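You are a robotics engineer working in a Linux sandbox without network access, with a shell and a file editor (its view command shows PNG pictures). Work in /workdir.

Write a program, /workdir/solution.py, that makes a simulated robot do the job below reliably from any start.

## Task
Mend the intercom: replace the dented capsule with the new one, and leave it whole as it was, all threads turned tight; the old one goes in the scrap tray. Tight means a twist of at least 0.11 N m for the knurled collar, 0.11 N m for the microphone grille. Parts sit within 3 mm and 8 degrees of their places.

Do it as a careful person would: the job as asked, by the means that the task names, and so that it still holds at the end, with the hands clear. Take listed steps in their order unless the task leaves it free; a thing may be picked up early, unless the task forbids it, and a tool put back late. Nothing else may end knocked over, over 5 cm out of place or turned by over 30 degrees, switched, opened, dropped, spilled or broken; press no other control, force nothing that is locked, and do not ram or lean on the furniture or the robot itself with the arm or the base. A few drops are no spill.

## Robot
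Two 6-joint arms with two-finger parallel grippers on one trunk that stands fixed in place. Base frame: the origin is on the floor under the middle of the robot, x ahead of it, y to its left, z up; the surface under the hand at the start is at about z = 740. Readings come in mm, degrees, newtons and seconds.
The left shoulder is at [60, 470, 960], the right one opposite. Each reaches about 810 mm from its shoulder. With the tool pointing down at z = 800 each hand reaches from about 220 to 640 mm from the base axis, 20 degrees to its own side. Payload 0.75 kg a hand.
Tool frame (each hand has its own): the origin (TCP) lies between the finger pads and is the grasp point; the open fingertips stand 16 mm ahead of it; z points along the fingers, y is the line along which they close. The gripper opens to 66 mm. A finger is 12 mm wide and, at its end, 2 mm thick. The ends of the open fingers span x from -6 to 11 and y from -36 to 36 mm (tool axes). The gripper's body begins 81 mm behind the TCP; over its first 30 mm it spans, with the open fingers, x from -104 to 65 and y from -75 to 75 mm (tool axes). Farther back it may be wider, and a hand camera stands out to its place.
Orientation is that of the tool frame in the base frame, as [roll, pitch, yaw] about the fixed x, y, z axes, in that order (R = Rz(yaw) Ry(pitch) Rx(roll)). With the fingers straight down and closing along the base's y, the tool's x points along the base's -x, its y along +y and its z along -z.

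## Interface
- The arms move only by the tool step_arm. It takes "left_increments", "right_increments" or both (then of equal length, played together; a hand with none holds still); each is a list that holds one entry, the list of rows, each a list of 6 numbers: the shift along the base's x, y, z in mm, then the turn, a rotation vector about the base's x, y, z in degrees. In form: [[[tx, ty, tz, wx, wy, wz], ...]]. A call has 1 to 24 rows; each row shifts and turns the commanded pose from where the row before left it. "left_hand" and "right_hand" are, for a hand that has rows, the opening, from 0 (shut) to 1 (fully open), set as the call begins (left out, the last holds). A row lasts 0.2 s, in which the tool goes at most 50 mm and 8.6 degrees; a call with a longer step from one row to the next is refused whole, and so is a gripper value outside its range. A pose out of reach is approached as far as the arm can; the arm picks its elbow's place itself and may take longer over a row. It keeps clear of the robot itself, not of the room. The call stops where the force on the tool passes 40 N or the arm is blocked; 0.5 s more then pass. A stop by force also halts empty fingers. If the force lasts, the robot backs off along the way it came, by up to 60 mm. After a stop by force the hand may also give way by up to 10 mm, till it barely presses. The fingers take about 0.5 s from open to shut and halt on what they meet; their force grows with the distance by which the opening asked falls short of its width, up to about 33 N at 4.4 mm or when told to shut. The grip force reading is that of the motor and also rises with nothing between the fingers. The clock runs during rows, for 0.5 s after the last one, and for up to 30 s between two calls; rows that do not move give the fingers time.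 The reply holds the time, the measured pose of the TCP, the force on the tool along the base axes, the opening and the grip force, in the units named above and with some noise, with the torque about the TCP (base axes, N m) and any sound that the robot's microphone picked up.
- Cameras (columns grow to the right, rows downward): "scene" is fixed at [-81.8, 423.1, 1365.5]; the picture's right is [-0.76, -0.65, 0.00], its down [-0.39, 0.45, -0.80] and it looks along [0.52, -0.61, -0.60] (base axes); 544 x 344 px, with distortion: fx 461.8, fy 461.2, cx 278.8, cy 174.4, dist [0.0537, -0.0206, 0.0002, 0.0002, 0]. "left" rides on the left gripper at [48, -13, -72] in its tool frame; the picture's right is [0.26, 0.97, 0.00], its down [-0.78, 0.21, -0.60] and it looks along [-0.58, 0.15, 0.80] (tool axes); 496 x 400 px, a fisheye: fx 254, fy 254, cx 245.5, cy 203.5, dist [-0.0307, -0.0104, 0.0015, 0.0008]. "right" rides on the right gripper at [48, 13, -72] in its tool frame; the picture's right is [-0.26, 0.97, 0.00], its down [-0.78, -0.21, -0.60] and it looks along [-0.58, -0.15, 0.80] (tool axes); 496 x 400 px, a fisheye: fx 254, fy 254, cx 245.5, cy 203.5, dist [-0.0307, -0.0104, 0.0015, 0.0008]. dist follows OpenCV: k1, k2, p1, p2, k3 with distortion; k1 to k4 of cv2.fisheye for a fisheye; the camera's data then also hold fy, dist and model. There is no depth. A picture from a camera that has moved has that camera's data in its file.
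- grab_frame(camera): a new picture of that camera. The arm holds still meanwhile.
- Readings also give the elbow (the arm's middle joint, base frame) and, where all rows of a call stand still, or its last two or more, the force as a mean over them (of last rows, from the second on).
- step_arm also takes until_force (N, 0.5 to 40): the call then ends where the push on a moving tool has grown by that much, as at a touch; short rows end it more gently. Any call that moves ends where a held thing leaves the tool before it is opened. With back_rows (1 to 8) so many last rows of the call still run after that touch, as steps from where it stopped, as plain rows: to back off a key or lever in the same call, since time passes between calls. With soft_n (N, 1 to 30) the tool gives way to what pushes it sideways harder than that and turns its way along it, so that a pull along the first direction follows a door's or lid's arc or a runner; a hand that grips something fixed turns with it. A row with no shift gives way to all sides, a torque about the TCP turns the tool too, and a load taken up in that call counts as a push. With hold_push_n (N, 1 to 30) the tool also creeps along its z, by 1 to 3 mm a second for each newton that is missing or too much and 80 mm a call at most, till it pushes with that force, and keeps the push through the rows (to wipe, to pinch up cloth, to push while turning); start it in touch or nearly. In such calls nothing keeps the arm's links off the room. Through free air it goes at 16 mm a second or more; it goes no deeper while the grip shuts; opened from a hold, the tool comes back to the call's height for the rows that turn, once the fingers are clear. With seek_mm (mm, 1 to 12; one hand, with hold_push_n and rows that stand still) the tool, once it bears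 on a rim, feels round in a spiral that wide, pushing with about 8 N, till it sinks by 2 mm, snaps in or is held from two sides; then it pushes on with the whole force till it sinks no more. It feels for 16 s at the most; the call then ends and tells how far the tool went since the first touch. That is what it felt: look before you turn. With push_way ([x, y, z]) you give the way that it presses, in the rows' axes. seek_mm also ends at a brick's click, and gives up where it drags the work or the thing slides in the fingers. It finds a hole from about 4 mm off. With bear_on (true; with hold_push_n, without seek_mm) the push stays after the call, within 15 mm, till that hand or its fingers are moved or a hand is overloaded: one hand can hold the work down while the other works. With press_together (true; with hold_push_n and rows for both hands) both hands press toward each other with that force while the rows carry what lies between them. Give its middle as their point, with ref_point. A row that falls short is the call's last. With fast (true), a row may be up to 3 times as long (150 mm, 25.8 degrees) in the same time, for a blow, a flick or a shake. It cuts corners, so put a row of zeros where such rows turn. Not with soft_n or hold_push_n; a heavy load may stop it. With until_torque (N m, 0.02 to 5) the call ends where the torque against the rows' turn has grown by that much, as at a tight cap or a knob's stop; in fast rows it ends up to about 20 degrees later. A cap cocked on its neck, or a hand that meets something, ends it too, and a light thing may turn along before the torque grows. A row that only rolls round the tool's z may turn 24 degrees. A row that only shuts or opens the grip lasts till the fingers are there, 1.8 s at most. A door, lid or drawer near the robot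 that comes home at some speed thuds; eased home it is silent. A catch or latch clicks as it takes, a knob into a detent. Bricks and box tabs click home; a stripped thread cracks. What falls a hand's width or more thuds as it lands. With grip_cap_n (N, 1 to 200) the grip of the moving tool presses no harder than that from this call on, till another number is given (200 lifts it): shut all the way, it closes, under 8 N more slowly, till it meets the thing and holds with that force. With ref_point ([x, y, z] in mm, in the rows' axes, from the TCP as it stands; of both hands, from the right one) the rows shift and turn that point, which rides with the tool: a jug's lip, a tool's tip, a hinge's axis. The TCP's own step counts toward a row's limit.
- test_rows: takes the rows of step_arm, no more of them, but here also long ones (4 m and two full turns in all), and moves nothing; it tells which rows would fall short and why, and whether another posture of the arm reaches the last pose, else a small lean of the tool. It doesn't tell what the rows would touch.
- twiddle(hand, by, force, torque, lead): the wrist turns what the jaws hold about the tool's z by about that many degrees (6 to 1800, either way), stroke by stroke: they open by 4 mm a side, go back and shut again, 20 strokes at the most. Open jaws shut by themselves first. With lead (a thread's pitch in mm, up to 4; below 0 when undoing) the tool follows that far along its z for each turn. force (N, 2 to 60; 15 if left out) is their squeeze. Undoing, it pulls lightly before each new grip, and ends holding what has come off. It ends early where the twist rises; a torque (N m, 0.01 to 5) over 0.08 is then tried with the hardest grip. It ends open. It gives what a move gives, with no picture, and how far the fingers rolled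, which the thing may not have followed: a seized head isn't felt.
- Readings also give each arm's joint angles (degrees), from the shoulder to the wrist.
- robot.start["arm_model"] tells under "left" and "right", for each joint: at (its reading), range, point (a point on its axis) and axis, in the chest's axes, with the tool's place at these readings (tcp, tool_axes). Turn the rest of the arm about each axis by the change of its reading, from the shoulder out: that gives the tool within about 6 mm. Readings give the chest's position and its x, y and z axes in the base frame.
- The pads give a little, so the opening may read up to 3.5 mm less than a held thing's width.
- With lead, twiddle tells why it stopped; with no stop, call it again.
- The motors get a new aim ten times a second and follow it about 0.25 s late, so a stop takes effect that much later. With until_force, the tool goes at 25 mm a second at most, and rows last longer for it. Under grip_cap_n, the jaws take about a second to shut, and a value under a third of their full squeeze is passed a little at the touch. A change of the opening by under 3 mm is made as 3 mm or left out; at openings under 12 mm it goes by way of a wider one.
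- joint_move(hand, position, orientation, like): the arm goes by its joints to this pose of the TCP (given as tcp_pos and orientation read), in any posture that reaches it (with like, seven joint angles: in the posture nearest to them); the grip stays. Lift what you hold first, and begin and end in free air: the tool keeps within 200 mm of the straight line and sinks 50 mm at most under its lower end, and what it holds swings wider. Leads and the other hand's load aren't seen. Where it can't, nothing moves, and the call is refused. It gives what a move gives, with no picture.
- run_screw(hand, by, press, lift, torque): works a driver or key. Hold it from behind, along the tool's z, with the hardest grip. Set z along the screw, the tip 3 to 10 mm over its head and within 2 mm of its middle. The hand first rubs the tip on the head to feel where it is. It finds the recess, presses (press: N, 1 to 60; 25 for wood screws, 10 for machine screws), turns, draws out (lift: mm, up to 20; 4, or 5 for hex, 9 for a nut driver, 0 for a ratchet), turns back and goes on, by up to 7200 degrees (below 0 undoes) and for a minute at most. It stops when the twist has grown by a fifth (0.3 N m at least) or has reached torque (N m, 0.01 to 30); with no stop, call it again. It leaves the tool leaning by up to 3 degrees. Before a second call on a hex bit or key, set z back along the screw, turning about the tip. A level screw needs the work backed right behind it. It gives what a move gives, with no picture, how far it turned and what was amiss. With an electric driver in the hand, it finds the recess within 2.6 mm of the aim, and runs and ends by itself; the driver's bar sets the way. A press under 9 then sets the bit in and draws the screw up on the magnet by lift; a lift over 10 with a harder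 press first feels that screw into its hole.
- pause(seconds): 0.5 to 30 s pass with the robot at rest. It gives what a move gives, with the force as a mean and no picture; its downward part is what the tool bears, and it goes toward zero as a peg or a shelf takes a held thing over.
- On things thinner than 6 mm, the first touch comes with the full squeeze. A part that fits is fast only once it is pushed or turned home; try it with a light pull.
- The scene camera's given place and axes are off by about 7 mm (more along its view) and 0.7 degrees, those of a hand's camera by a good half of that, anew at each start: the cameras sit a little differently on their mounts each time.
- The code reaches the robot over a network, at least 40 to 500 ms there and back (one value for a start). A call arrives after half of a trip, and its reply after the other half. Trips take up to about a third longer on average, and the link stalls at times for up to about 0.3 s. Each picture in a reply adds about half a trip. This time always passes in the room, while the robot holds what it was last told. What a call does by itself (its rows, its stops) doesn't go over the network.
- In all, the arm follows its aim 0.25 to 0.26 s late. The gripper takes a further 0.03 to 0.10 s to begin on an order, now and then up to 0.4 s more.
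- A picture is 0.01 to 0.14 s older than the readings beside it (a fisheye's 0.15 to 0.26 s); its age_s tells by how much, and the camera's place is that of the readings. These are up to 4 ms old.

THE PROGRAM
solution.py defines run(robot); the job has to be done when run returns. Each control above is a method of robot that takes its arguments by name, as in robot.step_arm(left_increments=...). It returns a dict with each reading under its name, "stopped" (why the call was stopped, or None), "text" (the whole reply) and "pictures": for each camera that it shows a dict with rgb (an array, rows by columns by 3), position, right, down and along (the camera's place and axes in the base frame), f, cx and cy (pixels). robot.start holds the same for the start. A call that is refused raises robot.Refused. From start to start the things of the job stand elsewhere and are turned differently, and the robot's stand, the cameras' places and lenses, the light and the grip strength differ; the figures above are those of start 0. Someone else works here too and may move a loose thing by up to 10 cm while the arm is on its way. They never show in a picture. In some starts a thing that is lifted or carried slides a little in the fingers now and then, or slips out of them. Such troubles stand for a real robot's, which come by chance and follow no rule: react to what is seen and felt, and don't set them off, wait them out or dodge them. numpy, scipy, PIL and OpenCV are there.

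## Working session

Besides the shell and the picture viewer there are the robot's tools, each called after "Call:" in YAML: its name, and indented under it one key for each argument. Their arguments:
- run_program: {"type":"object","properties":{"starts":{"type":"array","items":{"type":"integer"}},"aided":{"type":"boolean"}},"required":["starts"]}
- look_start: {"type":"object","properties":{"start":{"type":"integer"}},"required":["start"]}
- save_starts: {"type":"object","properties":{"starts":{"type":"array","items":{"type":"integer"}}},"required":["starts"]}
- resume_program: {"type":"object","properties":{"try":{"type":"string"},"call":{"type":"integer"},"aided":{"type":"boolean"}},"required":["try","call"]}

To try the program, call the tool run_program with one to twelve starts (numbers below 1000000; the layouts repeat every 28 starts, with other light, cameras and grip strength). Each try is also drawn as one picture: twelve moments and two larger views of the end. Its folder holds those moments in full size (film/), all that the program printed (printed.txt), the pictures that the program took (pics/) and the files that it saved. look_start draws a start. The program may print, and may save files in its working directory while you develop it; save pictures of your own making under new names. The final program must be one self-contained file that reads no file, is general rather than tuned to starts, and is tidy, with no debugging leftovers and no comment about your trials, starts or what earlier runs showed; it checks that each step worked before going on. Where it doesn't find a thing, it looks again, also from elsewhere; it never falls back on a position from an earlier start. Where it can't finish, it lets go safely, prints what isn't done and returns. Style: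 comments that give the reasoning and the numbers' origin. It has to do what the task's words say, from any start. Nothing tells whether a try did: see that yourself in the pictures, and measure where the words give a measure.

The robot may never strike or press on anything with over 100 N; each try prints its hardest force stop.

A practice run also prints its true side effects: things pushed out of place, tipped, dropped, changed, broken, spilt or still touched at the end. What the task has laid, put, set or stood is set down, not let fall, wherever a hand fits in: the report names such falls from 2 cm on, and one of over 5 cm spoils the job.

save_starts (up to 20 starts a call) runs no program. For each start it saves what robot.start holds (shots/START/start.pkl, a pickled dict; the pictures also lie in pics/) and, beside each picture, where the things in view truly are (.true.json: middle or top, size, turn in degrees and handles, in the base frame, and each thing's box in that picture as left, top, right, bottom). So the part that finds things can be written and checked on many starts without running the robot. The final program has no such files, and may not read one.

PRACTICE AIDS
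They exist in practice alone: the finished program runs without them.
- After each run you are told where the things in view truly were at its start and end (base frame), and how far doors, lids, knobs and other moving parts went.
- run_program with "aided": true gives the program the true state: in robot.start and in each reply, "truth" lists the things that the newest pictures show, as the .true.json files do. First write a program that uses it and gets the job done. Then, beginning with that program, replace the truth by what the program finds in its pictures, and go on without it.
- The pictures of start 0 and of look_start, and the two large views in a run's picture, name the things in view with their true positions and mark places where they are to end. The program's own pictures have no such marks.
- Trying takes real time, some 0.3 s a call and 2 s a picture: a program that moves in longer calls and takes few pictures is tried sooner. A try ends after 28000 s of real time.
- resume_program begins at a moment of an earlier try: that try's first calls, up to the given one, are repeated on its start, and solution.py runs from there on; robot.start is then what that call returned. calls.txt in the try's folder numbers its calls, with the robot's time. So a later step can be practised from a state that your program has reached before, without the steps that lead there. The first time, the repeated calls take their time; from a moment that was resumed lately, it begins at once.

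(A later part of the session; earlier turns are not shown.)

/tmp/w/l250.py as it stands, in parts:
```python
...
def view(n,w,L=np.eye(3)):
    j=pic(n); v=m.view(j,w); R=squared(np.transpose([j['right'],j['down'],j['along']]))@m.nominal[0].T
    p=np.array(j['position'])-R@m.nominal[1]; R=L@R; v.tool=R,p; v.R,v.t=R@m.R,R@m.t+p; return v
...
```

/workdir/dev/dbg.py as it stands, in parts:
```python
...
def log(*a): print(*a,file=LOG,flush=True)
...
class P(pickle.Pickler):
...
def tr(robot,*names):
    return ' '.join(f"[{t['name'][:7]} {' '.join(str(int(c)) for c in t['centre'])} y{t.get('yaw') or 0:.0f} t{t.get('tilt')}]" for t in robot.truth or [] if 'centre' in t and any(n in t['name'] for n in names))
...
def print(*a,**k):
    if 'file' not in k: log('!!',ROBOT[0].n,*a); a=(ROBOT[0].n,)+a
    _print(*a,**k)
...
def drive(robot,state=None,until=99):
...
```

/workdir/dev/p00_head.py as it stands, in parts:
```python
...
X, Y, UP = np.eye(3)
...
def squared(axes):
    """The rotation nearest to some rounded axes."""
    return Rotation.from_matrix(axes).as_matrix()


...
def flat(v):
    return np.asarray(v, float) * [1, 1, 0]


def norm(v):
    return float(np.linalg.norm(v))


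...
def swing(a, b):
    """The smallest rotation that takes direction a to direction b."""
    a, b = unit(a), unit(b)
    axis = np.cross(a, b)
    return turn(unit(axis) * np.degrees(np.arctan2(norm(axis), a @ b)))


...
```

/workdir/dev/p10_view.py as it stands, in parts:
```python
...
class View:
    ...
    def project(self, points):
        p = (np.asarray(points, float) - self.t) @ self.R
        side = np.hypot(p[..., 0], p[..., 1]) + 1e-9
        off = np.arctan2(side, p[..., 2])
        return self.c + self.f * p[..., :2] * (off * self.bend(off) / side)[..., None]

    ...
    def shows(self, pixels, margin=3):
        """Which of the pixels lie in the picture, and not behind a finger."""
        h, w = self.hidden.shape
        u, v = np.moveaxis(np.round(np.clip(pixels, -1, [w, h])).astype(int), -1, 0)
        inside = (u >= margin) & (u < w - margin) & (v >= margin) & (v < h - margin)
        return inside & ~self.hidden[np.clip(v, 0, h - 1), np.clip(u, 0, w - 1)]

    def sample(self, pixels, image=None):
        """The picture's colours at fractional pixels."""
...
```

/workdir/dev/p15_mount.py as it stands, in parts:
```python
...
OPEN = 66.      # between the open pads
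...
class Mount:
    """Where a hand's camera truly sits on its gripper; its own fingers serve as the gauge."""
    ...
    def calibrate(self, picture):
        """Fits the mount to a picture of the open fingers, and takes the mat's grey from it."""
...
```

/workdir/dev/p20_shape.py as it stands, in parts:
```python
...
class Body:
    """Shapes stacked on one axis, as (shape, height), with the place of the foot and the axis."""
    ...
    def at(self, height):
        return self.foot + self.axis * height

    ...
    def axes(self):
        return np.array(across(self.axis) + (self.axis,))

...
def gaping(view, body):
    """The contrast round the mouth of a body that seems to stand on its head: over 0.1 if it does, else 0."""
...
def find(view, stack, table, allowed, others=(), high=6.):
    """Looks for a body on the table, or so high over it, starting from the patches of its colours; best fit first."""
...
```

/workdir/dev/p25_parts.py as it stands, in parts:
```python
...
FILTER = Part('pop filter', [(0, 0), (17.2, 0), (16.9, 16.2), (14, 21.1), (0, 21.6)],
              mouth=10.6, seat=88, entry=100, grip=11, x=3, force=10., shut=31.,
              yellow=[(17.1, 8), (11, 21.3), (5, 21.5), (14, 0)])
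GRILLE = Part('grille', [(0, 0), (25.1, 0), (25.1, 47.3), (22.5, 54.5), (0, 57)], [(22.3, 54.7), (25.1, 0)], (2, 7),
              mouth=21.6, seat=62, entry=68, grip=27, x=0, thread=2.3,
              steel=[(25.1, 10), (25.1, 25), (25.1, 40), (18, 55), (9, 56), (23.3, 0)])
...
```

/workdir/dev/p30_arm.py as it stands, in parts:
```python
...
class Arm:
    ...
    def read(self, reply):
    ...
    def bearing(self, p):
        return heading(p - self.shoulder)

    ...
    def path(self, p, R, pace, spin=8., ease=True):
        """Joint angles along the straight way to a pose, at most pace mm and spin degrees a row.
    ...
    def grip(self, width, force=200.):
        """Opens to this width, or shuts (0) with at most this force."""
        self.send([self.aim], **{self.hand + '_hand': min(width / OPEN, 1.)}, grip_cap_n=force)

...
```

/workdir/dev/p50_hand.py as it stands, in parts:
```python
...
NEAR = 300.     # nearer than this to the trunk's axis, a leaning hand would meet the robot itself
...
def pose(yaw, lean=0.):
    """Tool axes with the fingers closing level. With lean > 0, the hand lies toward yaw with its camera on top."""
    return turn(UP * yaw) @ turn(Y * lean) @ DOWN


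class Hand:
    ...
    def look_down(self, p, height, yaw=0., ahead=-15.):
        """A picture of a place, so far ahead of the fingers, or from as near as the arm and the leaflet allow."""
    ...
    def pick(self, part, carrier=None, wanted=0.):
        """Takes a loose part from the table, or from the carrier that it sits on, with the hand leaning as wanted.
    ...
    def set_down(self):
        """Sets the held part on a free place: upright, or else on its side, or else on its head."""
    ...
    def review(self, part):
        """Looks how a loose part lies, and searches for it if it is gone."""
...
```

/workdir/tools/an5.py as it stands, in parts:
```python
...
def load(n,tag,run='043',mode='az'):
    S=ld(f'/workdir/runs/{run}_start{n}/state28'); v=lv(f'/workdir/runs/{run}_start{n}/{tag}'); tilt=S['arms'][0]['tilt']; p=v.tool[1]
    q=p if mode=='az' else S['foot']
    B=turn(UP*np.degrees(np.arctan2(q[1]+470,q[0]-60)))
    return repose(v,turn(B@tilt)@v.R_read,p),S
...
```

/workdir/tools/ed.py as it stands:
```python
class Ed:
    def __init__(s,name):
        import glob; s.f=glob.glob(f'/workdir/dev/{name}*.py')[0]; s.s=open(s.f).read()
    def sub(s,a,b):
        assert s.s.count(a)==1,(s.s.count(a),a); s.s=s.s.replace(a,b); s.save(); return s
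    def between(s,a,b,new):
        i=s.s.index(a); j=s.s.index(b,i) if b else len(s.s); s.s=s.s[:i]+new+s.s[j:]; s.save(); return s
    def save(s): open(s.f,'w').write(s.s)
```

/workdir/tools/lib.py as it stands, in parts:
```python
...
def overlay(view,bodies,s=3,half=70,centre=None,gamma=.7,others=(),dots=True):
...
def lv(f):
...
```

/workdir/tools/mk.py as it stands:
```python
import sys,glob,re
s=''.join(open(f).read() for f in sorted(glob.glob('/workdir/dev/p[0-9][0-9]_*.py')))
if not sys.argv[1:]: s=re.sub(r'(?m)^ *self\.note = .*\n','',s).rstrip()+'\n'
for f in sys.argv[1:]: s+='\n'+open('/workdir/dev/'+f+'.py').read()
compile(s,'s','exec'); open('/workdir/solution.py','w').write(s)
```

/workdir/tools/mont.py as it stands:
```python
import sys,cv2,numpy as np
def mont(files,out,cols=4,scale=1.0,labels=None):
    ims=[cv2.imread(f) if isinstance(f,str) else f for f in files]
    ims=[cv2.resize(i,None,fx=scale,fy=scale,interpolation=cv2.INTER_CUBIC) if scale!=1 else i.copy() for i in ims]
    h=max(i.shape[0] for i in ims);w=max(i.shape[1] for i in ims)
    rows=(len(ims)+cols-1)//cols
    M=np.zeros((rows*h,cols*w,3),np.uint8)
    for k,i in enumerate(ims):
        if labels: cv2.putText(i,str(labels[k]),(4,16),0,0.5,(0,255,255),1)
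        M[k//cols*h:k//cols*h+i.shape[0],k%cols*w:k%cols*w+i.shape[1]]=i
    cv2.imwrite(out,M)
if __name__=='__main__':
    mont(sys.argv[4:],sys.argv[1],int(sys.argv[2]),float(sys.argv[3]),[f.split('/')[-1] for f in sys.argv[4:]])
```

View /tmp/w/sheet.png

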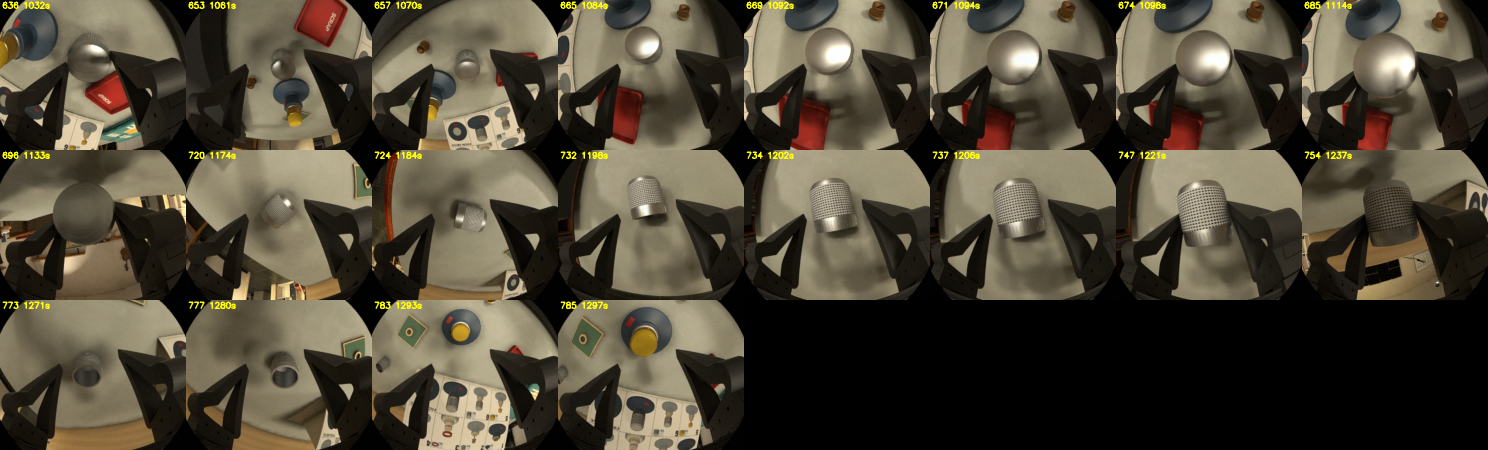

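```bash
cd /workdir; cat tools/ev.py | head -60; grep -h "inspect" runs/*/log.txt | grep -E "inspect (grille|knurle|pop fi)" | sed -E 's/.*inspect (......).*tilt ([0-9]+) gap.* t([0-9]+)\].*/\1 \2 \3/' | grep -v inspect | awk '{n=$1; a=$(NF-1); b=$NF; print n, int((a+45)/90)*90, int((b+45)/90)*90}' | sort | uniq -c; ls runs/*/*.view | wc -l
```

```text
"""Scores find() on the pictures that inspect took, against the truth."""
from lib import *
import re
from multiprocessing import Pool
NAMES={'grille':(GRILLE,'grille'),'pop fi':(FILTER,'filter'),'knurle':(COLLAR,'collar'),'new ca':(NEW,'new cap'),'dented+shock':([(OLD,0),(RING,9)],'dented')}
cases=[];seen=set()
for d in sorted(glob.glob('/workdir/runs/065_*')):
    for n,name,x,y,z in re.findall(r'(\d+) inspect ([a-z +]+?) +\[ *(\S+) +(\S+) +(\S+?) *\]',open(d+'/log.txt').read()):
        if name not in sys.argv[1].split(','): continue
        T=[t for t in pickle.load(open(f'{d}/{n}.view','rb'))['truth'] or [] if NAMES[name][1] in t['name'] and 'centre' in t]
        if not T: continue
        key=(d,name,tuple(np.array(T[0]['centre'])//4),T[0]['tilt']//20)
        if key in seen or np.hypot(T[0]['centre'][0]-float(x),T[0]['centre'][1]-float(y))>45: continue
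        seen.add(key); cases.append((d,n,name,np.array([x,y,z],float),T[0]))
def one(c):
    d,n,name,p,T=c; v=lv(f'{d}/{n}'); F=find(v,NAMES[name][0],740.,lambda q:norm(flat(q-p))<50)
    o=f"{d[-2:]} {n} {name[:4]} t{T['tilt']} y{T['yaw']:.0f}:"
    for way in (1,-1):
        B=[b for b in F if round(b.axis[2])==way][:1]
        for b in B: o+=f" {'U' if way>0 else 'H'} {b.match:.2f} g{b.lowest()-740:.0f}"+(f" m{gaping(v,b):.2f}" if way<0 and b.stack[0][0].mouth else '')
    for b in [b for b in F if round(b.axis[2])==0][:2]: o+=f" S {b.match:.2f} h{heading(b.axis):.0f}"
    return o
with Pool(2) as P: print('\n'.join(P.map(one,cases)))
     55 grille 0 0
     11 grille 0 180
      6 grille 180 0
     14 grille 180 180
     12 grille 90 90
     74 knurle 0 0
      4 knurle 180 180
      8 knurle 90 90
     72 pop 0 0
      8 pop 0 180
      7 pop 180 180
     47 pop 90 90
14145
```

```bash
cd /workdir; grep -E "inspect grille" runs/*/log.txt | sed -E 's/^runs.([^/]*).log.txt: *([0-9]+).*tilt ([0-9]+) gap.* t([0-9]+)\].*/\1 \2 \3 \4/' | grep -v inspect | awk '($3>150&&$4<30)||($3<30&&$4>150)' | tr '\n' ';'; echo; cat tools/lib.py | head -30
cat > tools/ev2.py <<'EOF'
"""Collects fits of the grille (or another part), upright and on its head, in pictures taken as inspect does."""
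from lib import *
import re, json
from multiprocessing import Pool
PART,KEY={'grille':(GRILLE,'grille'),'filter':(FILTER,'filter')}[sys.argv[1]]
cases=[]
for d in sorted(glob.glob('/workdir/runs/0[6-8]*')):
    if not os.path.exists(d+'/log.txt'): continue
    ns=sorted(int(os.path.basename(f)[:-5]) for f in glob.glob(d+'/*.view'))
    for n in re.findall(r'(\d+) inspect '+PART.name[:6],open(d+'/log.txt').read()):
        if int(n) not in ns: continue
        for m in ns[max(ns.index(int(n))-1,0):ns.index(int(n))+1]:
            D=pickle.load(open(f'{d}/{m}.view','rb'))
            T=[t for t in D['truth'] or [] if KEY in t['name'] and 'centre' in t]
            if not T or 20<T[0]['tilt']<160: continue
            R,p=D['tool']; c=np.array(T[0]['centre'])
            if norm(flat(p-50*R[:,0]-c))<45 and p[2]<890 and c[2]<790: cases.append((f'{d}/{m}',c,T[0]['tilt']>90))
cases=list({c[0]:c for c in cases}.values())
def one(c):
    v=lv(c[0]); F=find(v,PART,740.,lambda q:norm(flat(q-c[1]))<50)
    return c,[[(b.foot,b.axis,b.match,b.support) for b in F if round(b.axis[2])==way] for way in (1,-1)]
with Pool(2) as P: out=P.map(one,cases)
pickle.dump(out,open(f'/tmp/w/{KEY}.pkl','wb')); print(len(out),sum(c[2] for c,_ in out))
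EOF
sed -i '1a import os' tools/ev2.py; cd tools; time python3 ev2.py grille
```

```text
065_start18 409 0 180;065_start18 462 1 180;065_start18 621 1 180;065_start18 1053 1 180;065_start18 2419 1 180;065_start18 2756 0 180;065_start18 3083 1 180;065_start18 3170 1 180;065_start18 3376 0 180;065_start18 3514 0 180;065_start18 3568 0 180;066_start27 516 179 0;066_start27 552 179 0;066_start27 670 179 0;067_start18 314 179 0;069_start51 782 179 0;082_start253 326 179 0;
import sys,pickle,glob,json,os; sys.path.insert(0,'/workdir/tools')
from mont import mont
import numpy as np
def source(upto='p99'):
    s=''.join(open(f).read() for f in sorted(glob.glob('/workdir/dev/p[0-9][0-9]_*.py')) if os.path.basename(f)<upto+'z')
    if '@@FINGERS@@' in s: s=s.replace('@@FINGERS@@',str(np.round(pickle.load(open('/workdir/tools/fing.pkl','rb'))[0],2).tolist()))
    return s
exec(compile(source(),'solution','exec'))
np.set_printoptions(precision=2,suppress=True,linewidth=160)
def rpy(o): return Rotation.from_euler('xyz',o,degrees=True).as_matrix()
def ld(f): return pickle.load(open(f if f.endswith('.pkl') else f+'.pkl','rb'))
def mount_of(start,h):
    m=Mount(h); d=ld(f'/workdir/shots/{start}/start'); m.calibrate(d['pictures'][h]); return m
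def view_of(f,m,h='right'):
    d=ld(f); return m.view(d['pictures'][h],d[h+'_gripper_width'],rpy(d[h+'_orientation']),np.array(d[h+'_tcp_pos'])),d
def overlay(view,bodies,s=3,half=70,centre=None,gamma=.7,others=(),dots=True):
    bodies=bodies if isinstance(bodies,(list,tuple)) else [bodies]
    im=(255*(view.rgb[:,:,::-1]/255.)**gamma).astype('uint8'); im[view.hidden]=im[view.hidden]*.6+np.array([60,0,0])
    U=[b.outline(view,[o for o in list(bodies)+list(others) if o is not b],4)[1] for b in bodies]
    A=np.concatenate(U) if U else np.zeros((0,2))
    c=np.round(centre if centre is not None else (A.min(0)+A.max(0))/2 if len(A) else (248,200)).astype(int)
    im=cv2.copyMakeBorder(im,300,300,300,300,0)[c[1]-half+300:c[1]+half+300,c[0]-half+300:c[0]+half+300]
    im=cv2.resize(im,None,fx=s,fy=s,interpolation=cv2.INTER_CUBIC)
    if dots:
      for u,col in zip(U,[(0,255,0),(255,0,255),(255,255,0)]*3):
        for p in u: cv2.circle(im,tuple(np.round(((p-c+half+.5)*s-.5)*8).astype(int)),5,col,-1,cv2.LINE_AA,3)
    return im
def lv(f):
    d=pickle.load(open(f if f.endswith('.view') else f+'.view','rb')); v=View.__new__(View); v.__dict__.update(d)
    v.rgb=v.rgb.astype(np.float32); v.smooth=cv2.GaussianBlur(v.rgb,(0,0),0.6); v.maps={}
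59 1
real	0m25.954s
user	0m42.152s
sys	0m3.359s
```

```bash
cd /workdir; cat > dev/x17.py <<'EOF'
def run(robot):
    job=drive(robot,until=4)
    def shots():
        job.arm.grip(OPEN)
        place=job.loose[GRILLE].middle
        for yaw,h in ((0,110),(60,134),(-60,110),(-120,110),(120,122)):
            p=flat(place)+50*pose(job.arm.bearing(place)+yaw)[:,0]
            if p[0]<NEAR-30 or (norm(flat(p-job.foot))<190 and h<130): h=134
            job.look_down(place,h,yaw,50); log('SHOT',job.arm.robot.n,tr(job.arm.robot,'grille'))
    try:
        shots()
        b=job.loose[GRILLE]; job.loose[GRILLE]=Body(b.stack,b.at(b.height),-b.axis)
        job.pick(GRILLE); job.set_down(); job.review(GRILLE); job.pick(GRILLE); job.set_down()
        shots()
    except Trouble as e: print('trouble',e)
EOF
python3 tools/mk.py dbg x17
```

```text
(no output)
```

Call:
run_program:
  starts: [244,251,253,256,257,258,259,260,261,262]
  aided: true

```text
start 244: the program ran to its end; ended at 704 s after 486 calls; force stops 0; side effects: none; picture: runs/083_start244/film.png
truly, at the start (base frame, mm): intercom microphone middle [347.0, -183.0, 778.0], turned -85.0 degrees; new capsule middle [351.0, -396.0, 752.0], turned 94.0 degrees; microphone grille middle [347.0, -183.0, 831.0], turned -85.0 degrees; scrap tray top [415.0, 55.0, 744.0], turned -76.0 degrees; scrap tray middle [415.0, 55.0, 751.0], turned -76.0 degrees; capsule board middle [425.0, -363.0, 748.0], turned -86.0 degrees; intercom leaflet middle [608.0, -214.0, 873.0], turned -91.0 degrees; t-shirt middle [548.0, 305.0, 751.0], its own corners (two of the hem, then the upper outer ends) [[705.0, 350.0, 749.0], [705.0, 258.0, 750.0], [603.0, 205.0, 750.0], [603.0, 406.0, 750.0]], the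 middle of its top edge [731.0, 305.0, 742.0], 29% lying open
truly, at the end (base frame, mm): intercom microphone middle [347.0, -182.0, 778.0], turned -84.0 degrees; pop filter middle [347.0, -182.0, 838.0], turned -84.0 degrees; new capsule middle [354.0, -672.0, 755.0], turned 130.0 degrees; knurled collar middle [347.0, -182.0, 818.0], turned -84.0 degrees; microphone grille middle [376.0, -72.0, 768.0], turned 52.0 degrees; scrap tray top [415.0, 55.0, 744.0], turned -76.0 degrees; scrap tray middle [415.0, 55.0, 751.0], turned -76.0 degrees; intercom leaflet middle [608.0, -214.0, 873.0], turned -91.0 degrees; capsule board middle [426.0, -363.0, 748.0], turned -86.0 degrees; t-shirt middle [548.0, 305.0, 751.0], its own corners (two of the hem, then the upper outer ends) [[705.0, 350.0, 749.0], [705.0, 258.0, 750.0], [603.0, 205.0, 750.0], [603.0, 406.0, 750.0]], the middle of its top edge [731.0, 305.0, 742.0], 29% lying open
118 Trying again, since the arm was stopped on its way.
340 done 340 462

start 251: the program ran to its end; ended at 522 s after 279 calls; force stops 0; side effects: none; picture: runs/083_start251/film.png
truly, at the start (base frame, mm): intercom microphone middle [360.0, -211.0, 778.0], turned -12.0 degrees; new capsule middle [395.0, -360.0, 763.0], turned 140.0 degrees; microphone grille middle [360.0, -211.0, 831.0], turned -12.0 degrees; scrap tray top [380.0, 18.0, 744.0], turned -103.0 degrees; scrap tray middle [380.0, 18.0, 751.0], turned -103.0 degrees; intercom leaflet middle [629.0, -87.0, 873.0], turned -84.0 degrees; capsule board middle [424.0, -361.0, 748.0], turned -111.0 degrees
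truly, at the end (base frame, mm): intercom microphone middle [360.0, -211.0, 778.0], turned -12.0 degrees; pop filter middle [360.0, -211.0, 838.0], turned -12.0 degrees; new capsule middle [395.0, -360.0, 763.0], turned 140.0 degrees; knurled collar middle [360.0, -211.0, 818.0], turned -12.0 degrees; microphone grille middle [541.0, -505.0, 768.0], turned -93.0 degrees; scrap tray top [380.0, 18.0, 744.0], turned -103.0 degrees; capsule board middle [424.0, -361.0, 748.0], turned -111.0 degrees; t-shirt middle [548.0, 305.0, 751.0], its own corners (two of the hem, then the upper outer ends) [[705.0, 351.0, 749.0], [705.0, 259.0, 750.0], [603.0, 205.0, 750.0], [603.0, 406.0, 750.0]], the middle of its top edge [731.0, 305.0, 742.0], 29% lying open; intercom leaflet middle [629.0, -87.0, 873.0], turned -84.0 degrees
120 done 120 227

start 253: the program ran to its end; ended at 255 s after 158 calls; force stops 0; side effects: none; picture: runs/083_start253/film.png
truly, at the start (base frame, mm): intercom microphone middle [367.0, -116.0, 778.0], turned -90.0 degrees; new capsule middle [405.0, -291.0, 764.0], turned 58.0 degrees; microphone grille middle [367.0, -116.0, 831.0], turned -90.0 degrees; scrap tray top [431.0, 114.0, 744.0], turned -68.0 degrees; scrap tray middle [431.0, 114.0, 751.0], turned -68.0 degrees; capsule board middle [411.0, -267.0, 748.0], turned -102.0 degrees; intercom leaflet middle [675.0, -35.0, 873.0], turned -103.0 degrees
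truly, at the end (base frame, mm): intercom microphone middle [367.0, -116.0, 778.0], turned -90.0 degrees; pop filter middle [366.0, -116.0, 838.0], turned -90.0 degrees; new capsule middle [405.0, -291.0, 764.0], turned 58.0 degrees; knurled collar middle [367.0, -116.0, 818.0], turned -90.0 degrees; microphone grille middle [271.0, -19.0, 765.0], turned -60.0 degrees; scrap tray top [431.0, 114.0, 744.0], turned -68.0 degrees; scrap tray middle [431.0, 114.0, 751.0], turned -68.0 degrees; capsule board middle [411.0, -267.0, 748.0], turned -102.0 degrees; intercom leaflet middle [675.0, -35.0, 873.0], turned -103.0 degrees
103 done 103 173
158 trouble the arm was stopped on its way

start 256: the program ran to its end; ended at 632 s after 345 calls; force stops 0; side effects: none; picture: runs/083_start256/film.png
truly, at the start (base frame, mm): intercom microphone middle [388.0, -207.0, 778.0], turned -109.0 degrees; new capsule middle [372.0, -431.0, 752.0], turned 176.0 degrees; microphone grille middle [388.0, -207.0, 831.0], turned -109.0 degrees; scrap tray top [414.0, 4.0, 744.0], turned -117.0 degrees; scrap tray middle [414.0, 4.0, 751.0], turned -117.0 degrees; intercom leaflet middle [621.0, -125.0, 873.0], turned -85.0 degrees; capsule board middle [402.0, -359.0, 748.0], turned -99.0 degrees; t-shirt middle [548.0, 305.0, 751.0], its own corners (two of the hem, then the upper outer ends) [[705.0, 351.0, 749.0], [705.0, 259.0, 750.0], [603.0, 205.0, 750.0], [603.0, 406.0, 750.0]], the middle of its top edge [731.0, 305.0, 742.0], 29% lying open
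truly, at the end (base frame, mm): intercom microphone middle [387.0, -208.0, 778.0], turned -109.0 degrees; pop filter middle [387.0, -208.0, 838.0], turned -109.0 degrees; new capsule middle [389.0, -568.0, 755.0], turned -92.0 degrees; knurled collar middle [387.0, -208.0, 818.0], turned -109.0 degrees; microphone grille middle [336.0, -704.0, 768.0], turned -41.0 degrees; scrap tray top [414.0, 4.0, 744.0], turned -117.0 degrees; capsule board middle [402.0, -359.0, 748.0], turned -99.0 degrees; t-shirt middle [548.0, 305.0, 751.0], its own corners (two of the hem, then the upper outer ends) [[705.0, 351.0, 749.0], [705.0, 259.0, 750.0], [603.0, 205.0, 750.0], [603.0, 406.0, 750.0]], the middle of its top edge [731.0, 305.0, 742.0], 29% lying open
184 done 184 338

start 257: the program ran to its end; ended at 655 s after 544 calls; force stops 0; side effects: none; picture: runs/083_start257/film.png
truly, at the start (base frame, mm): intercom microphone middle [362.0, -67.0, 778.0], turned -66.0 degrees; new capsule middle [533.0, -323.0, 752.0], turned 55.0 degrees; microphone grille middle [362.0, -67.0, 831.0], turned -66.0 degrees; scrap tray top [428.0, 133.0, 744.0], turned -100.0 degrees; capsule board middle [458.0, -310.0, 748.0], turned -95.0 degrees; intercom leaflet middle [647.0, -157.0, 873.0], turned -91.0 degrees; scrap tray middle [428.0, 133.0, 751.0], turned -100.0 degrees
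truly, at the end (base frame, mm): intercom microphone middle [364.0, -69.0, 778.0], turned -62.0 degrees; pop filter middle [364.0, -69.0, 838.0], turned -62.0 degrees; new capsule middle [304.0, -244.0, 755.0], turned -118.0 degrees; knurled collar middle [364.0, -69.0, 818.0], turned -62.0 degrees; microphone grille middle [601.0, -495.0, 768.0], turned 119.0 degrees; scrap tray top [428.0, 133.0, 744.0], turned -100.0 degrees; capsule board middle [458.0, -310.0, 748.0], turned -95.0 degrees; intercom leaflet middle [647.0, -157.0, 873.0], turned -91.0 degrees
378 done 378 392

start 258: the program ran to its end; ended at 654 s after 555 calls; force stops 0; side effects: none; picture: runs/083_start258/film.png
truly, at the start (base frame, mm): intercom microphone middle [334.0, -69.0, 778.0], turned -96.0 degrees; new capsule middle [375.0, -189.0, 752.0], turned 1.0 degrees; microphone grille middle [334.0, -69.0, 831.0], turned -96.0 degrees; scrap tray top [371.0, 122.0, 744.0], turned -83.0 degrees; scrap tray middle [371.0, 122.0, 751.0], turned -83.0 degrees; capsule board middle [397.0, -263.0, 748.0], turned -79.0 degrees; intercom leaflet middle [614.0, -12.0, 873.0], turned -99.0 degrees; t-shirt middle [548.0, 405.0, 751.0], its own corners (two of the hem, then the upper outer ends) [[705.0, 450.0, 749.0], [705.0, 358.0, 750.0], [603.0, 305.0, 750.0], [603.0, 506.0, 750.0]], the middle of its top edge [731.0, 405.0, 742.0], 29% lying open
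truly, at the end (base frame, mm): intercom microphone middle [334.0, -69.0, 778.0], turned -96.0 degrees; pop filter middle [334.0, -69.0, 838.0], turned -96.0 degrees; new capsule middle [554.0, -370.0, 755.0], turned 28.0 degrees; knurled collar middle [334.0, -69.0, 818.0], turned -96.0 degrees; microphone grille middle [610.0, -465.0, 768.0], turned -86.0 degrees; scrap tray top [371.0, 122.0, 744.0], turned -83.0 degrees; capsule board middle [397.0, -263.0, 748.0], turned -79.0 degrees; t-shirt middle [548.0, 405.0, 751.0], its own corners (two of the hem, then the upper outer ends) [[705.0, 450.0, 749.0], [705.0, 358.0, 750.0], [603.0, 305.0, 750.0], [603.0, 506.0, 750.0]], the middle of its top edge [731.0, 405.0, 742.0], 29% lying open
380 done 380 374

start 259: the program ran to its end; ended at 465 s after 267 calls; force stops 0; side effects: none; picture: runs/083_start259/film.png
truly, at the start (base frame, mm): intercom microphone middle [272.0, -240.0, 778.0], turned -37.0 degrees; new capsule middle [396.0, -342.0, 763.0], turned -15.0 degrees; microphone grille middle [272.0, -240.0, 831.0], turned -37.0 degrees; scrap tray top [376.0, -3.0, 744.0], turned -93.0 degrees; scrap tray middle [376.0, -3.0, 751.0], turned -93.0 degrees; intercom leaflet middle [613.0, -151.0, 873.0], turned -95.0 degrees; capsule board middle [426.0, -342.0, 748.0], turned -87.0 degrees; t-shirt middle [548.0, 305.0, 751.0], its own corners (two of the hem, then the upper outer ends) [[705.0, 351.0, 749.0], [705.0, 259.0, 750.0], [603.0, 205.0, 750.0], [603.0, 406.0, 750.0]], the middle of its top edge [731.0, 305.0, 742.0], 29% lying open
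truly, at the end (base frame, mm): intercom microphone middle [273.0, -240.0, 778.0], turned -37.0 degrees; pop filter middle [273.0, -240.0, 838.0], turned -36.0 degrees; new capsule middle [396.0, -342.0, 763.0], turned -15.0 degrees; knurled collar middle [273.0, -240.0, 818.0], turned -37.0 degrees; microphone grille middle [603.0, -519.0, 768.0], turned -95.0 degrees; scrap tray top [376.0, -3.0, 744.0], turned -93.0 degrees; capsule board middle [426.0, -342.0, 748.0], turned -87.0 degrees; intercom leaflet middle [613.0, -151.0, 873.0], turned -95.0 degrees; t-shirt middle [548.0, 305.0, 751.0], its own corners (two of the hem, then the upper outer ends) [[705.0, 351.0, 749.0], [705.0, 259.0, 750.0], [603.0, 205.0, 750.0], [603.0, 406.0, 750.0]], the middle of its top edge [731.0, 305.0, 742.0], 29% lying open
105 done 105 188

start 260: the program ran to its end; ended at 522 s after 303 calls; force stops 0; side effects: none; picture: runs/083_start260/film.png
truly, at the start (base frame, mm): intercom microphone middle [270.0, -243.0, 778.0], turned -114.0 degrees; new capsule middle [391.0, -269.0, 763.0], turned -179.0 degrees; microphone grille middle [270.0, -243.0, 831.0], turned -114.0 degrees; scrap tray top [380.0, 96.0, 744.0], turned -109.0 degrees; capsule board middle [418.0, -298.0, 748.0], turned -87.0 degrees; t-shirt middle [548.0, 355.0, 751.0], its own corners (two of the hem, then the upper outer ends) [[705.0, 401.0, 749.0], [705.0, 309.0, 750.0], [603.0, 255.0, 750.0], [603.0, 456.0, 750.0]], the middle of its top edge [731.0, 355.0, 742.0], 29% lying open
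truly, at the end (base frame, mm): intercom microphone middle [274.0, -241.0, 778.0], turned -107.0 degrees; pop filter middle [274.0, -241.0, 838.0], turned -109.0 degrees; new capsule middle [391.0, -269.0, 763.0], turned -179.0 degrees; knurled collar middle [274.0, -241.0, 818.0], turned -107.0 degrees; microphone grille middle [606.0, -473.0, 768.0], turned -48.0 degrees; scrap tray top [380.0, 96.0, 744.0], turned -109.0 degrees; capsule board middle [418.0, -298.0, 748.0], turned -87.0 degrees; t-shirt middle [548.0, 355.0, 751.0], its own corners (two of the hem, then the upper outer ends) [[705.0, 401.0, 749.0], [705.0, 309.0, 750.0], [603.0, 255.0, 750.0], [603.0, 456.0, 750.0]], the middle of its top edge [731.0, 355.0, 742.0], 29% lying open; intercom leaflet middle [626.0, -51.0, 873.0], turned -101.0 degrees
142 done 142 244

start 261: the program ran to its end; ended at 669 s after 442 calls; force stops 0; side effects: none; picture: runs/083_start261/film.png
truly, at the start (base frame, mm): intercom microphone middle [382.0, -130.0, 778.0], turned -64.0 degrees; new capsule middle [387.0, -344.0, 752.0], turned 82.0 degrees; microphone grille middle [382.0, -130.0, 831.0], turned -64.0 degrees; scrap tray top [462.0, 66.0, 744.0], turned -89.0 degrees; capsule board middle [460.0, -360.0, 748.0], turned -90.0 degrees; intercom leaflet middle [661.0, -214.0, 873.0], turned -95.0 degrees; scrap tray middle [462.0, 66.0, 751.0], turned -89.0 degrees
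truly, at the end (base frame, mm): intercom microphone middle [382.0, -130.0, 778.0], turned -64.0 degrees; pop filter middle [382.0, -130.0, 838.0], turned -64.0 degrees; new capsule middle [389.0, -566.0, 755.0], turned -95.0 degrees; knurled collar middle [382.0, -130.0, 818.0], turned -64.0 degrees; microphone grille middle [382.0, -689.0, 768.0], turned -36.0 degrees; scrap tray top [462.0, 66.0, 744.0], turned -89.0 degrees; capsule board middle [460.0, -360.0, 748.0], turned -90.0 degrees
276 done 276 382

start 262: the program ran to its end; ended at 567 s after 316 calls; force stops 0; side effects: none; picture: runs/083_start262/film.png
truly, at the start (base frame, mm): intercom microphone middle [431.0, -144.0, 778.0], turned -137.0 degrees; new capsule middle [451.0, -327.0, 763.0], turned 128.0 degrees; microphone grille middle [431.0, -144.0, 831.0], turned -137.0 degrees; scrap tray top [430.0, 51.0, 744.0], turned -76.0 degrees; scrap tray middle [430.0, 51.0, 751.0], turned -76.0 degrees; capsule board middle [447.0, -300.0, 748.0], turned -70.0 degrees; intercom leaflet middle [661.0, -96.0, 873.0], turned -81.0 degrees
truly, at the end (base frame, mm): intercom microphone middle [432.0, -146.0, 778.0], turned -139.0 degrees; pop filter middle [432.0, -146.0, 838.0], turned -139.0 degrees; new capsule middle [451.0, -327.0, 763.0], turned 128.0 degrees; knurled collar middle [432.0, -146.0, 818.0], turned -139.0 degrees; microphone grille middle [580.0, -444.0, 768.0], turned -55.0 degrees; scrap tray top [430.0, 51.0, 744.0], turned -76.0 degrees; capsule board middle [447.0, -300.0, 748.0], turned -70.0 degrees; intercom leaflet middle [661.0, -96.0, 873.0], turned -81.0 degrees
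142 done 142 254
```

```bash
cd /workdir/tools; python3 - <<'EOF'
s=open('ev2.py').read()
s=s.replace("re.findall(r'(\\d+) inspect '+PART.name[:6],open(d+'/log.txt').read()):","re.findall(r'(\\d+) inspect '+PART.name[:6],open(d+'/log.txt').read())+re.findall(r'SHOT (\\d+)',open(d+'/log.txt').read())*(PART is GRILLE):")
open('ev2.py','w').write(s)
EOF
python3 ev2.py grille
cat > ev3.py <<'EOF'
from lib import *
out=pickle.load(open('/tmp/w/grille.pkl','rb'))
rows=[];ims={0:[],1:[]}
for (f,c,head),(U,H) in out:
    v=lv(f)
    u=U[0][2] if U else 0
    h=Body(GRILLE,*H[0][:2]) if H else None
    g=gaping(v,h) if H else 0
    rows.append((head,g,u,H[0][2] if H else 0,f))
    if (H and H[0][2]>u)!=head or (head and g<0.12) or (not head and g>0.04):
        print(f[14:],head,f'g {g:.3f} U {u:.2f} H {H[0][2] if H else 0:.2f}')
        if H: ims[int(head)].append(overlay(v,h,2,55,dots=False))
for hd in (0,1): print(hd,len([r for r in rows if r[0]==hd]),np.percentile([r[1] for r in rows if r[0]==hd],[0,5,25,50,75,95,100]).round(3).tolist())
t=ims[0][:12]; t+=[0*t[0]]*(-len(t)%6); t+=ims[1][:12]; t+=[0*t[0]]*(-len(t)%6)
cv2.imwrite('/tmp/w/sheet.png',np.vstack([np.hstack(t[i:i+6]) for i in range(0,len(t),6)]))
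EOF
python3 ev3.py
```

```text
154 38
066_start27/552 False g 0.096 U 0.85 H 0.89
066_start27/670 False g 0.125 U 0.85 H 0.89
067_start18/314 False g 0.114 U 0.81 H 0.85
072_start85/440 False g 0.135 U 0.82 H 0.86
075_start157/587 False g 0.187 U 0.82 H 0.86
082_start253/322 False g 0.115 U 0.76 H 0.83
083_start244/424 False g 0.043 U 0.79 H 0.43
083_start257/396 False g 0.108 U 0.84 H 0.86
083_start257/536 True g 0.103 U 0.66 H 0.88
083_start257/539 True g 0.049 U 0.67 H 0.50
083_start258/380 False g 0.082 U 0.76 H 0.84
083_start258/397 False g 0.000 U 0.00 H 0.00
083_start261/291 False g 0.092 U 0.84 H 0.93
083_start261/433 True g 0.079 U 0.70 H 0.92
083_start262/307 True g 0.065 U 0.75 H 0.99
0 116 [0.0, 0.0, 0.0, 0.0, 0.0, 0.099, 0.187]
1 38 [0.049, 0.077, 0.212, 0.275, 0.417, 0.711, 0.745]
```

View /tmp/w/sheet.png

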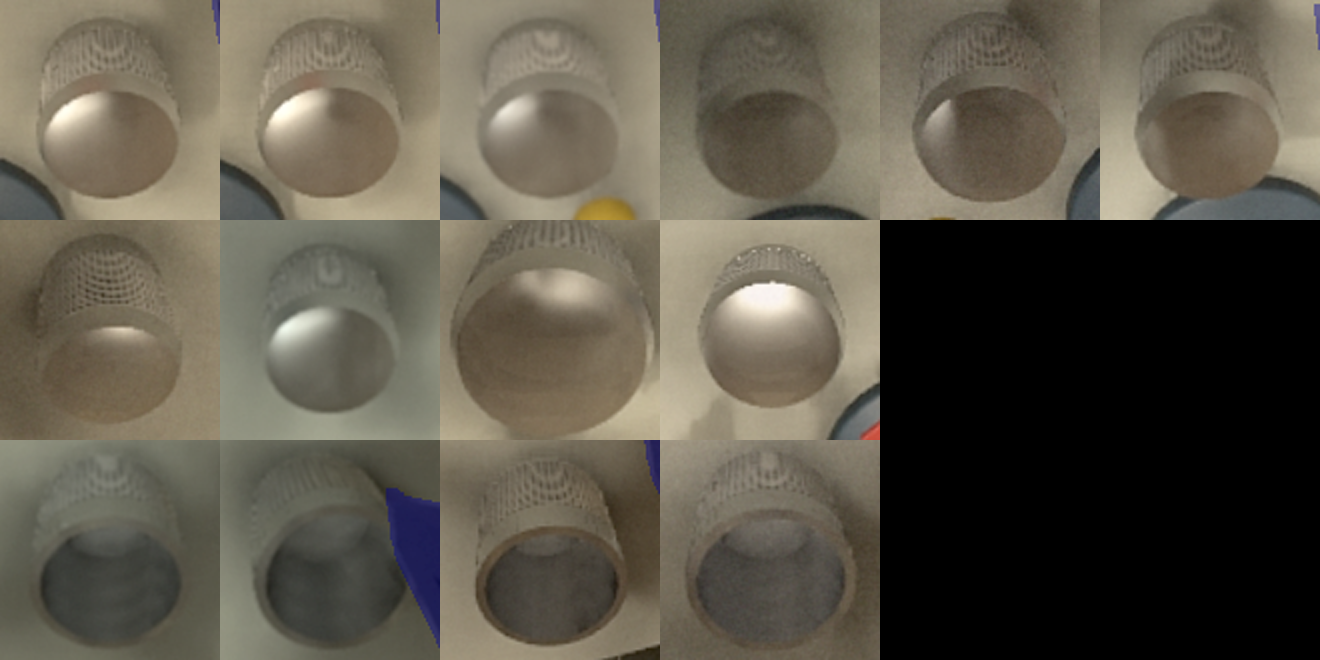

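```bash
cd /workdir/tools; cat > ev4.py <<'EOF'
from lib import *
KEY=sys.argv[1]; PART={'grille':GRILLE,'filter':FILTER}[KEY]
out=pickle.load(open(f'/tmp/w/{KEY}.pkl','rb'))
rows=[]
a=np.linspace(0,2*np.pi,32,endpoint=False)
for (f,c,head),(U,H) in out:
    if not U or not H: continue
    v=lv(f); h=Body(PART,*H[0][:2]); g=gaping(v,h); raw=H[0][2]-(0.2 if g>0.05 else -0.2)
    circ=np.c_[np.cos(a),np.sin(a)]@h.axes()[:2]; m=PART.mouth
    def tint(rs,z=0):
        px=v.project(np.concatenate([h.at(z)+r*circ for r in rs])); px=px[v.shows(px)]
        return np.median(v.sample(px,v.tint),0)
    inner=tint([.3*m,.55*m,.8*m]); rim=tint([m+1.7])
    rows.append((head,g,raw-U[0][2],H[0][3]-U[0][3],inner[1]-inner[0],(inner[1]-inner[0])-(rim[1]-rim[0]),inner[2],inner[2]-rim[2]))
rows=np.array(rows,float)
for k,name in enumerate(['g','dmatch','dsupport','blue','blue-rim','light','light-rim'],1):
    print(name.ljust(10),*[np.percentile(rows[rows[:,0]==hd,k],[0,5,50,95,100]).round(2).tolist() for hd in (0,1)])
print(rows[(rows[:,1]>0.04)&(rows[:,1]<0.2)])
EOF
python3 ev4.py grille; python3 ev2.py filter; python3 ev4.py filter | head -8
```

```text
g          [0.0, 0.0, 0.0, 0.1, 0.19] [0.05, 0.08, 0.27, 0.71, 0.74]
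dmatch     [-0.27, -0.22, -0.16, 0.04, 0.09] [-0.04, -0.02, 0.07, 0.11, 0.12]
dsupport   [-0.44, -0.39, -0.3, -0.01, 0.06] [-0.01, 0.05, 0.13, 0.21, 0.26]
blue       [-0.16, -0.11, 0.03, 0.11, 0.14] [0.02, 0.03, 0.09, 0.1, 0.11]
blue-rim   [-0.19, -0.1, 0.05, 0.12, 0.14] [-0.08, -0.07, 0.11, 0.24, 0.29]
light      [-0.89, -0.7, -0.16, 0.45, 0.64] [-1.46, -1.38, -1.04, -0.69, -0.66]
light-rim  [-0.54, -0.32, 0.29, 0.79, 0.98] [-1.58, -1.53, -0.51, -0.22, -0.09]
[[ 0.    0.1  -0.17 -0.36 -0.06 -0.08 -0.48 -0.28]
 [ 0.    0.13 -0.15 -0.34 -0.06 -0.08 -0.48 -0.28]
 [ 0.    0.11 -0.16 -0.28 -0.08 -0.08 -0.65 -0.26]
 [ 0.    0.13 -0.16 -0.34 -0.1  -0.12 -0.74 -0.35]
 [ 0.    0.19 -0.16 -0.37 -0.12 -0.13 -0.7  -0.54]
 [ 0.    0.11 -0.14 -0.35 -0.16 -0.19 -0.77 -0.35]
 [ 0.    0.04 -0.16 -0.27 -0.1  -0.08 -0.45 -0.13]
 [ 1.    0.18  0.06  0.09  0.1   0.23 -0.93 -0.36]
 [ 1.    0.12  0.11  0.14  0.1   0.07 -0.69 -0.44]
 [ 0.    0.11 -0.18 -0.31 -0.03 -0.04 -0.64 -0.3 ]
 [ 1.    0.1   0.02  0.07  0.08  0.17 -1.11 -0.25]
 [ 1.    0.05  0.03  0.11  0.08  0.14 -1.16 -0.27]
 [ 0.    0.08 -0.12 -0.28 -0.14 -0.14 -0.69 -0.32]
 [ 1.    0.18 -0.01  0.11  0.08  0.22 -1.04 -0.23]
 [ 1.    0.18  0.07  0.07  0.09  0.09 -0.82 -0.37]
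 [ 0.    0.09 -0.11 -0.34 -0.03 -0.04 -0.54 -0.32]
 [ 1.    0.08  0.02  0.26  0.05  0.29 -1.19 -0.09]
 [ 1.    0.19  0.08  0.13  0.09  0.2  -1.04 -0.37]
 [ 1.    0.06  0.04  0.05  0.1   0.21 -0.88 -0.16]]
49 4
g          [0.0, 0.0, 0.0, 0.0, 0.0] [0.31, 0.31, 0.38, 0.5, 0.51]
dmatch     [-0.24, -0.21, -0.19, -0.15, -0.14] [0.07, 0.08, 0.1, 0.1, 0.11]
dsupport   [-0.4, -0.37, -0.32, -0.27, -0.26] [0.02, 0.02, 0.05, 0.13, 0.14]
blue       [-1.4, -1.37, -1.34, -1.29, -1.28] [-1.32, -1.3, -1.21, -1.15, -1.14]
blue-rim   [-0.03, -0.02, 0.0, 0.03, 0.04] [-0.13, -0.11, 0.04, 0.14, 0.15]
light      [-0.51, -0.47, -0.32, -0.2, -0.13] [-1.38, -1.35, -1.15, -1.04, -1.02]
light-rim  [-0.04, -0.03, 0.02, 0.16, 0.23] [-1.01, -1.0, -0.86, -0.6, -0.58]
[]
```

```bash
cd /workdir; cat > /tmp/w/e3.py <<'EOF'
import sys; sys.path.insert(0,'/workdir/tools')
from ed import Ed
e=Ed('p20')
e.sub('''    """The contrast round the mouth of a body that seems to stand on its head: over 0.1 if it does, else 0."""''',
'''    """The contrast round the mouth of a body that seems to stand on its head.

    A mouth has 0.05 to 0.7. A closed top has 0, but the grille's dome up to 0.2 where it mirrors something dark.
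    """''')
e.sub('''        if body.axis[2] < -0.5:
            body.match += -0.05 if not body.stack[0][0].mouth else 0.2 if gaping(view, body) > 0.05 else -0.2
''','''        if body.axis[2] < -0.5 and body.stack[0][0].mouth:
            body.match += np.interp(gaping(view, body), (0, 0.05, 0.4), (-0.2, 0.03, 0.2))
        elif body.axis[2] < -0.5:
            body.match -= 0.05
''')
EOF
python3 /tmp/w/e3.py; cd tools; cat > ev5.py <<'EOF'
from lib import *
from multiprocessing import Pool
def one(c):
    PART,(f,p,head)=c; PART=globals()[PART]
    F=find(lv(f),PART,740.,lambda q:norm(flat(q-p))<50)
    if not F: return f,head,None,0,0
    w=round(F[0].axis[2]); return f,head,w,F[0].match,F[0].match-max([b.match for b in F if round(b.axis[2])!=w] or [0])
for P_,k in (('GRILLE','grille'),('FILTER','filter')):
    cases=[(P_,c) for c,_ in pickle.load(open(f'/tmp/w/{k}.pkl','rb'))]
    with Pool(2) as P: R=P.map(one,cases)
    bad=[r for r in R if r[2]!=(-1 if r[1] else 1)]
    print(k,len(R),'wrong:',bad,'margins',np.sort([r[4] for r in R if r not in bad])[:6])
# the pictures of run 079
def pic(s,n):
    p=f'/workdir/runs/079_start{s}/pics/{n}_right'
    j=json.load(open(p+'.json')); j['rgb']=cv2.imread(p+'.png')[...,::-1].copy(); return j
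for s,L,ns in ((244,(0.05,-0.04,-1),(('559',0),('564',0))),(251,(0.02,-0.065,-1),(('711',0),('715',0))),(251,(-0.035,-0.055,-1),(('835',1),('839',1)))):
    m=Mount('right'); m.calibrate(pic(s,'000'))
    for n,head in ns:
        j=pic(s,n); v=m.view(j,66); R=squared(np.transpose([j['right'],j['down'],j['along']]))@m.nominal[0].T
        p=np.array(j['position'])-R@m.nominal[1]; R=swing(R[:,2],-UP)@R; v.tool=R,p; v.R,v.t=R@m.R,R@m.t+p
        F=find(v,GRILLE,740.,lambda q:norm(flat(q-(p-50*R[:,0])))<60); print(s,n,head,[(round(b.axis[2]),round(b.match,2)) for b in F[:5]])
EOF
python3 ev5.py
```

```text
grille 154 wrong: [('/workdir/runs/083_start251/129', False, 0, 0.6674932173132861, np.float64(0.12268148619629482)), ('/workdir/runs/083_start258/397', False, None, 0, 0)] margins [0.02 0.03 0.03 0.03 0.05 0.05]
filter 49 wrong: [('/workdir/runs/077_start217/721', False, None, 0, 0)] margins [0.23 0.25 0.25 0.27 0.27 0.28]
244 559 0 [(1, 0.88), (-1, np.float64(0.75)), (0, np.float64(0.62)), (0, 0.6), (0, 0.59)]
244 564 0 [(1, 0.67), (0, np.float64(0.53)), (0, 0.49), (0, 0.48), (-1, np.float64(0.45))]
251 711 0 [(1, 0.82), (1, 0.82), (-1, np.float64(0.6)), (0, np.float64(0.59)), (0, np.float64(0.56))]
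251 715 0 [(1, 0.69), (0, 0.53), (0, 0.47), (0, np.float64(0.46)), (-1, np.float64(0.41))]
251 835 1 [(-1, np.float64(0.89)), (1, 0.76), (0, 0.62), (0, 0.58), (0, np.float64(0.52))]
251 839 1 [(-1, np.float64(1.01)), (1, 0.74), (0, 0.62), (0, 0.59), (0, np.float64(0.51))]
```

```bash
cd /workdir; rm -f runs/08[0-3]_start*/step*.pkl; python3 tools/mk.py; python3 tools/tidy.py; python3 tools/mk.py dbg go; cat tools/sm.py | head -30
```

```text
2008 lines; over 120: 0 over 125: []
import sys,glob,re,os,pickle,numpy as np
for d in sorted(glob.glob(f'/workdir/runs/{sys.argv[1]}_start*'),key=lambda d:int(d.split('start')[1])):
    L=open(d+'/log.txt').read(); n=int(d.split('start')[1]); out=[]
    def T(line):
        return {m[0].strip():(np.array([float(x) for x in m[1:4]]),float(m[4]),m[5]) for m in re.findall(r'\[(.{7}) (-?\d+) (-?\d+) (-?\d+) y(-?\d+) t(\w+)\]',line)}
    heads=[l for l in L.split('\n') if l.startswith('== ')]; e=T(heads[-1]) if 'end' in heads[-1] else {}
    if 'dented' in e and 'scrap t' in e:
        a=np.radians(e['scrap t'][1]); v=e['dented'][0]-e['scrap t'][0]; out.append(f"tray {v[0]*np.cos(a)+v[1]*np.sin(a):.0f},{-v[0]*np.sin(a)+v[1]*np.cos(a):.0f} z{e['dented'][0][2]:.0f}")
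    out.append('lift '+' '.join(f'{float(a)-float(b):.0f}' for a,b in re.findall(r'lift \[ *(\S+) +(\S+?) *\]',L)))
    sh=[' '.join(('~' if k[1]=='t' else '')+f'{float(v):.0f}' for k,v in re.findall(r'(short|stirred) (-?[\d.]+)\n',b+'\n')) for b in L.split('\n== ')]; out.append('short '+'|'.join(s for s in sh if s))
    out.append('sit '+' '.join(f"{m[0][0]}{float(m[1]):.0f}/{m[2][1:]}" for m in re.findall(r'sit (\w+)[\w ]* \[.* (\S+?) *\] \S+ (\S+)',L)))
    out.append('tw '+' '.join(f"{m[0]}:{m[1].split()[-1]}" for m in re.findall(r'twist (\d+) (.*)',L)))
    out.append('snap '+' '.join(re.findall(r'heard: snap\n.*push -(\d+)',L)))
    print(n,'; '.join(out))
    for l in L.split('\n'):
        if (l.startswith('!!') and ' done ' not in l) or ('>>' in l and not re.search('heard: (pop|snap)$',l)): print('     ',l.strip()[:130])
```

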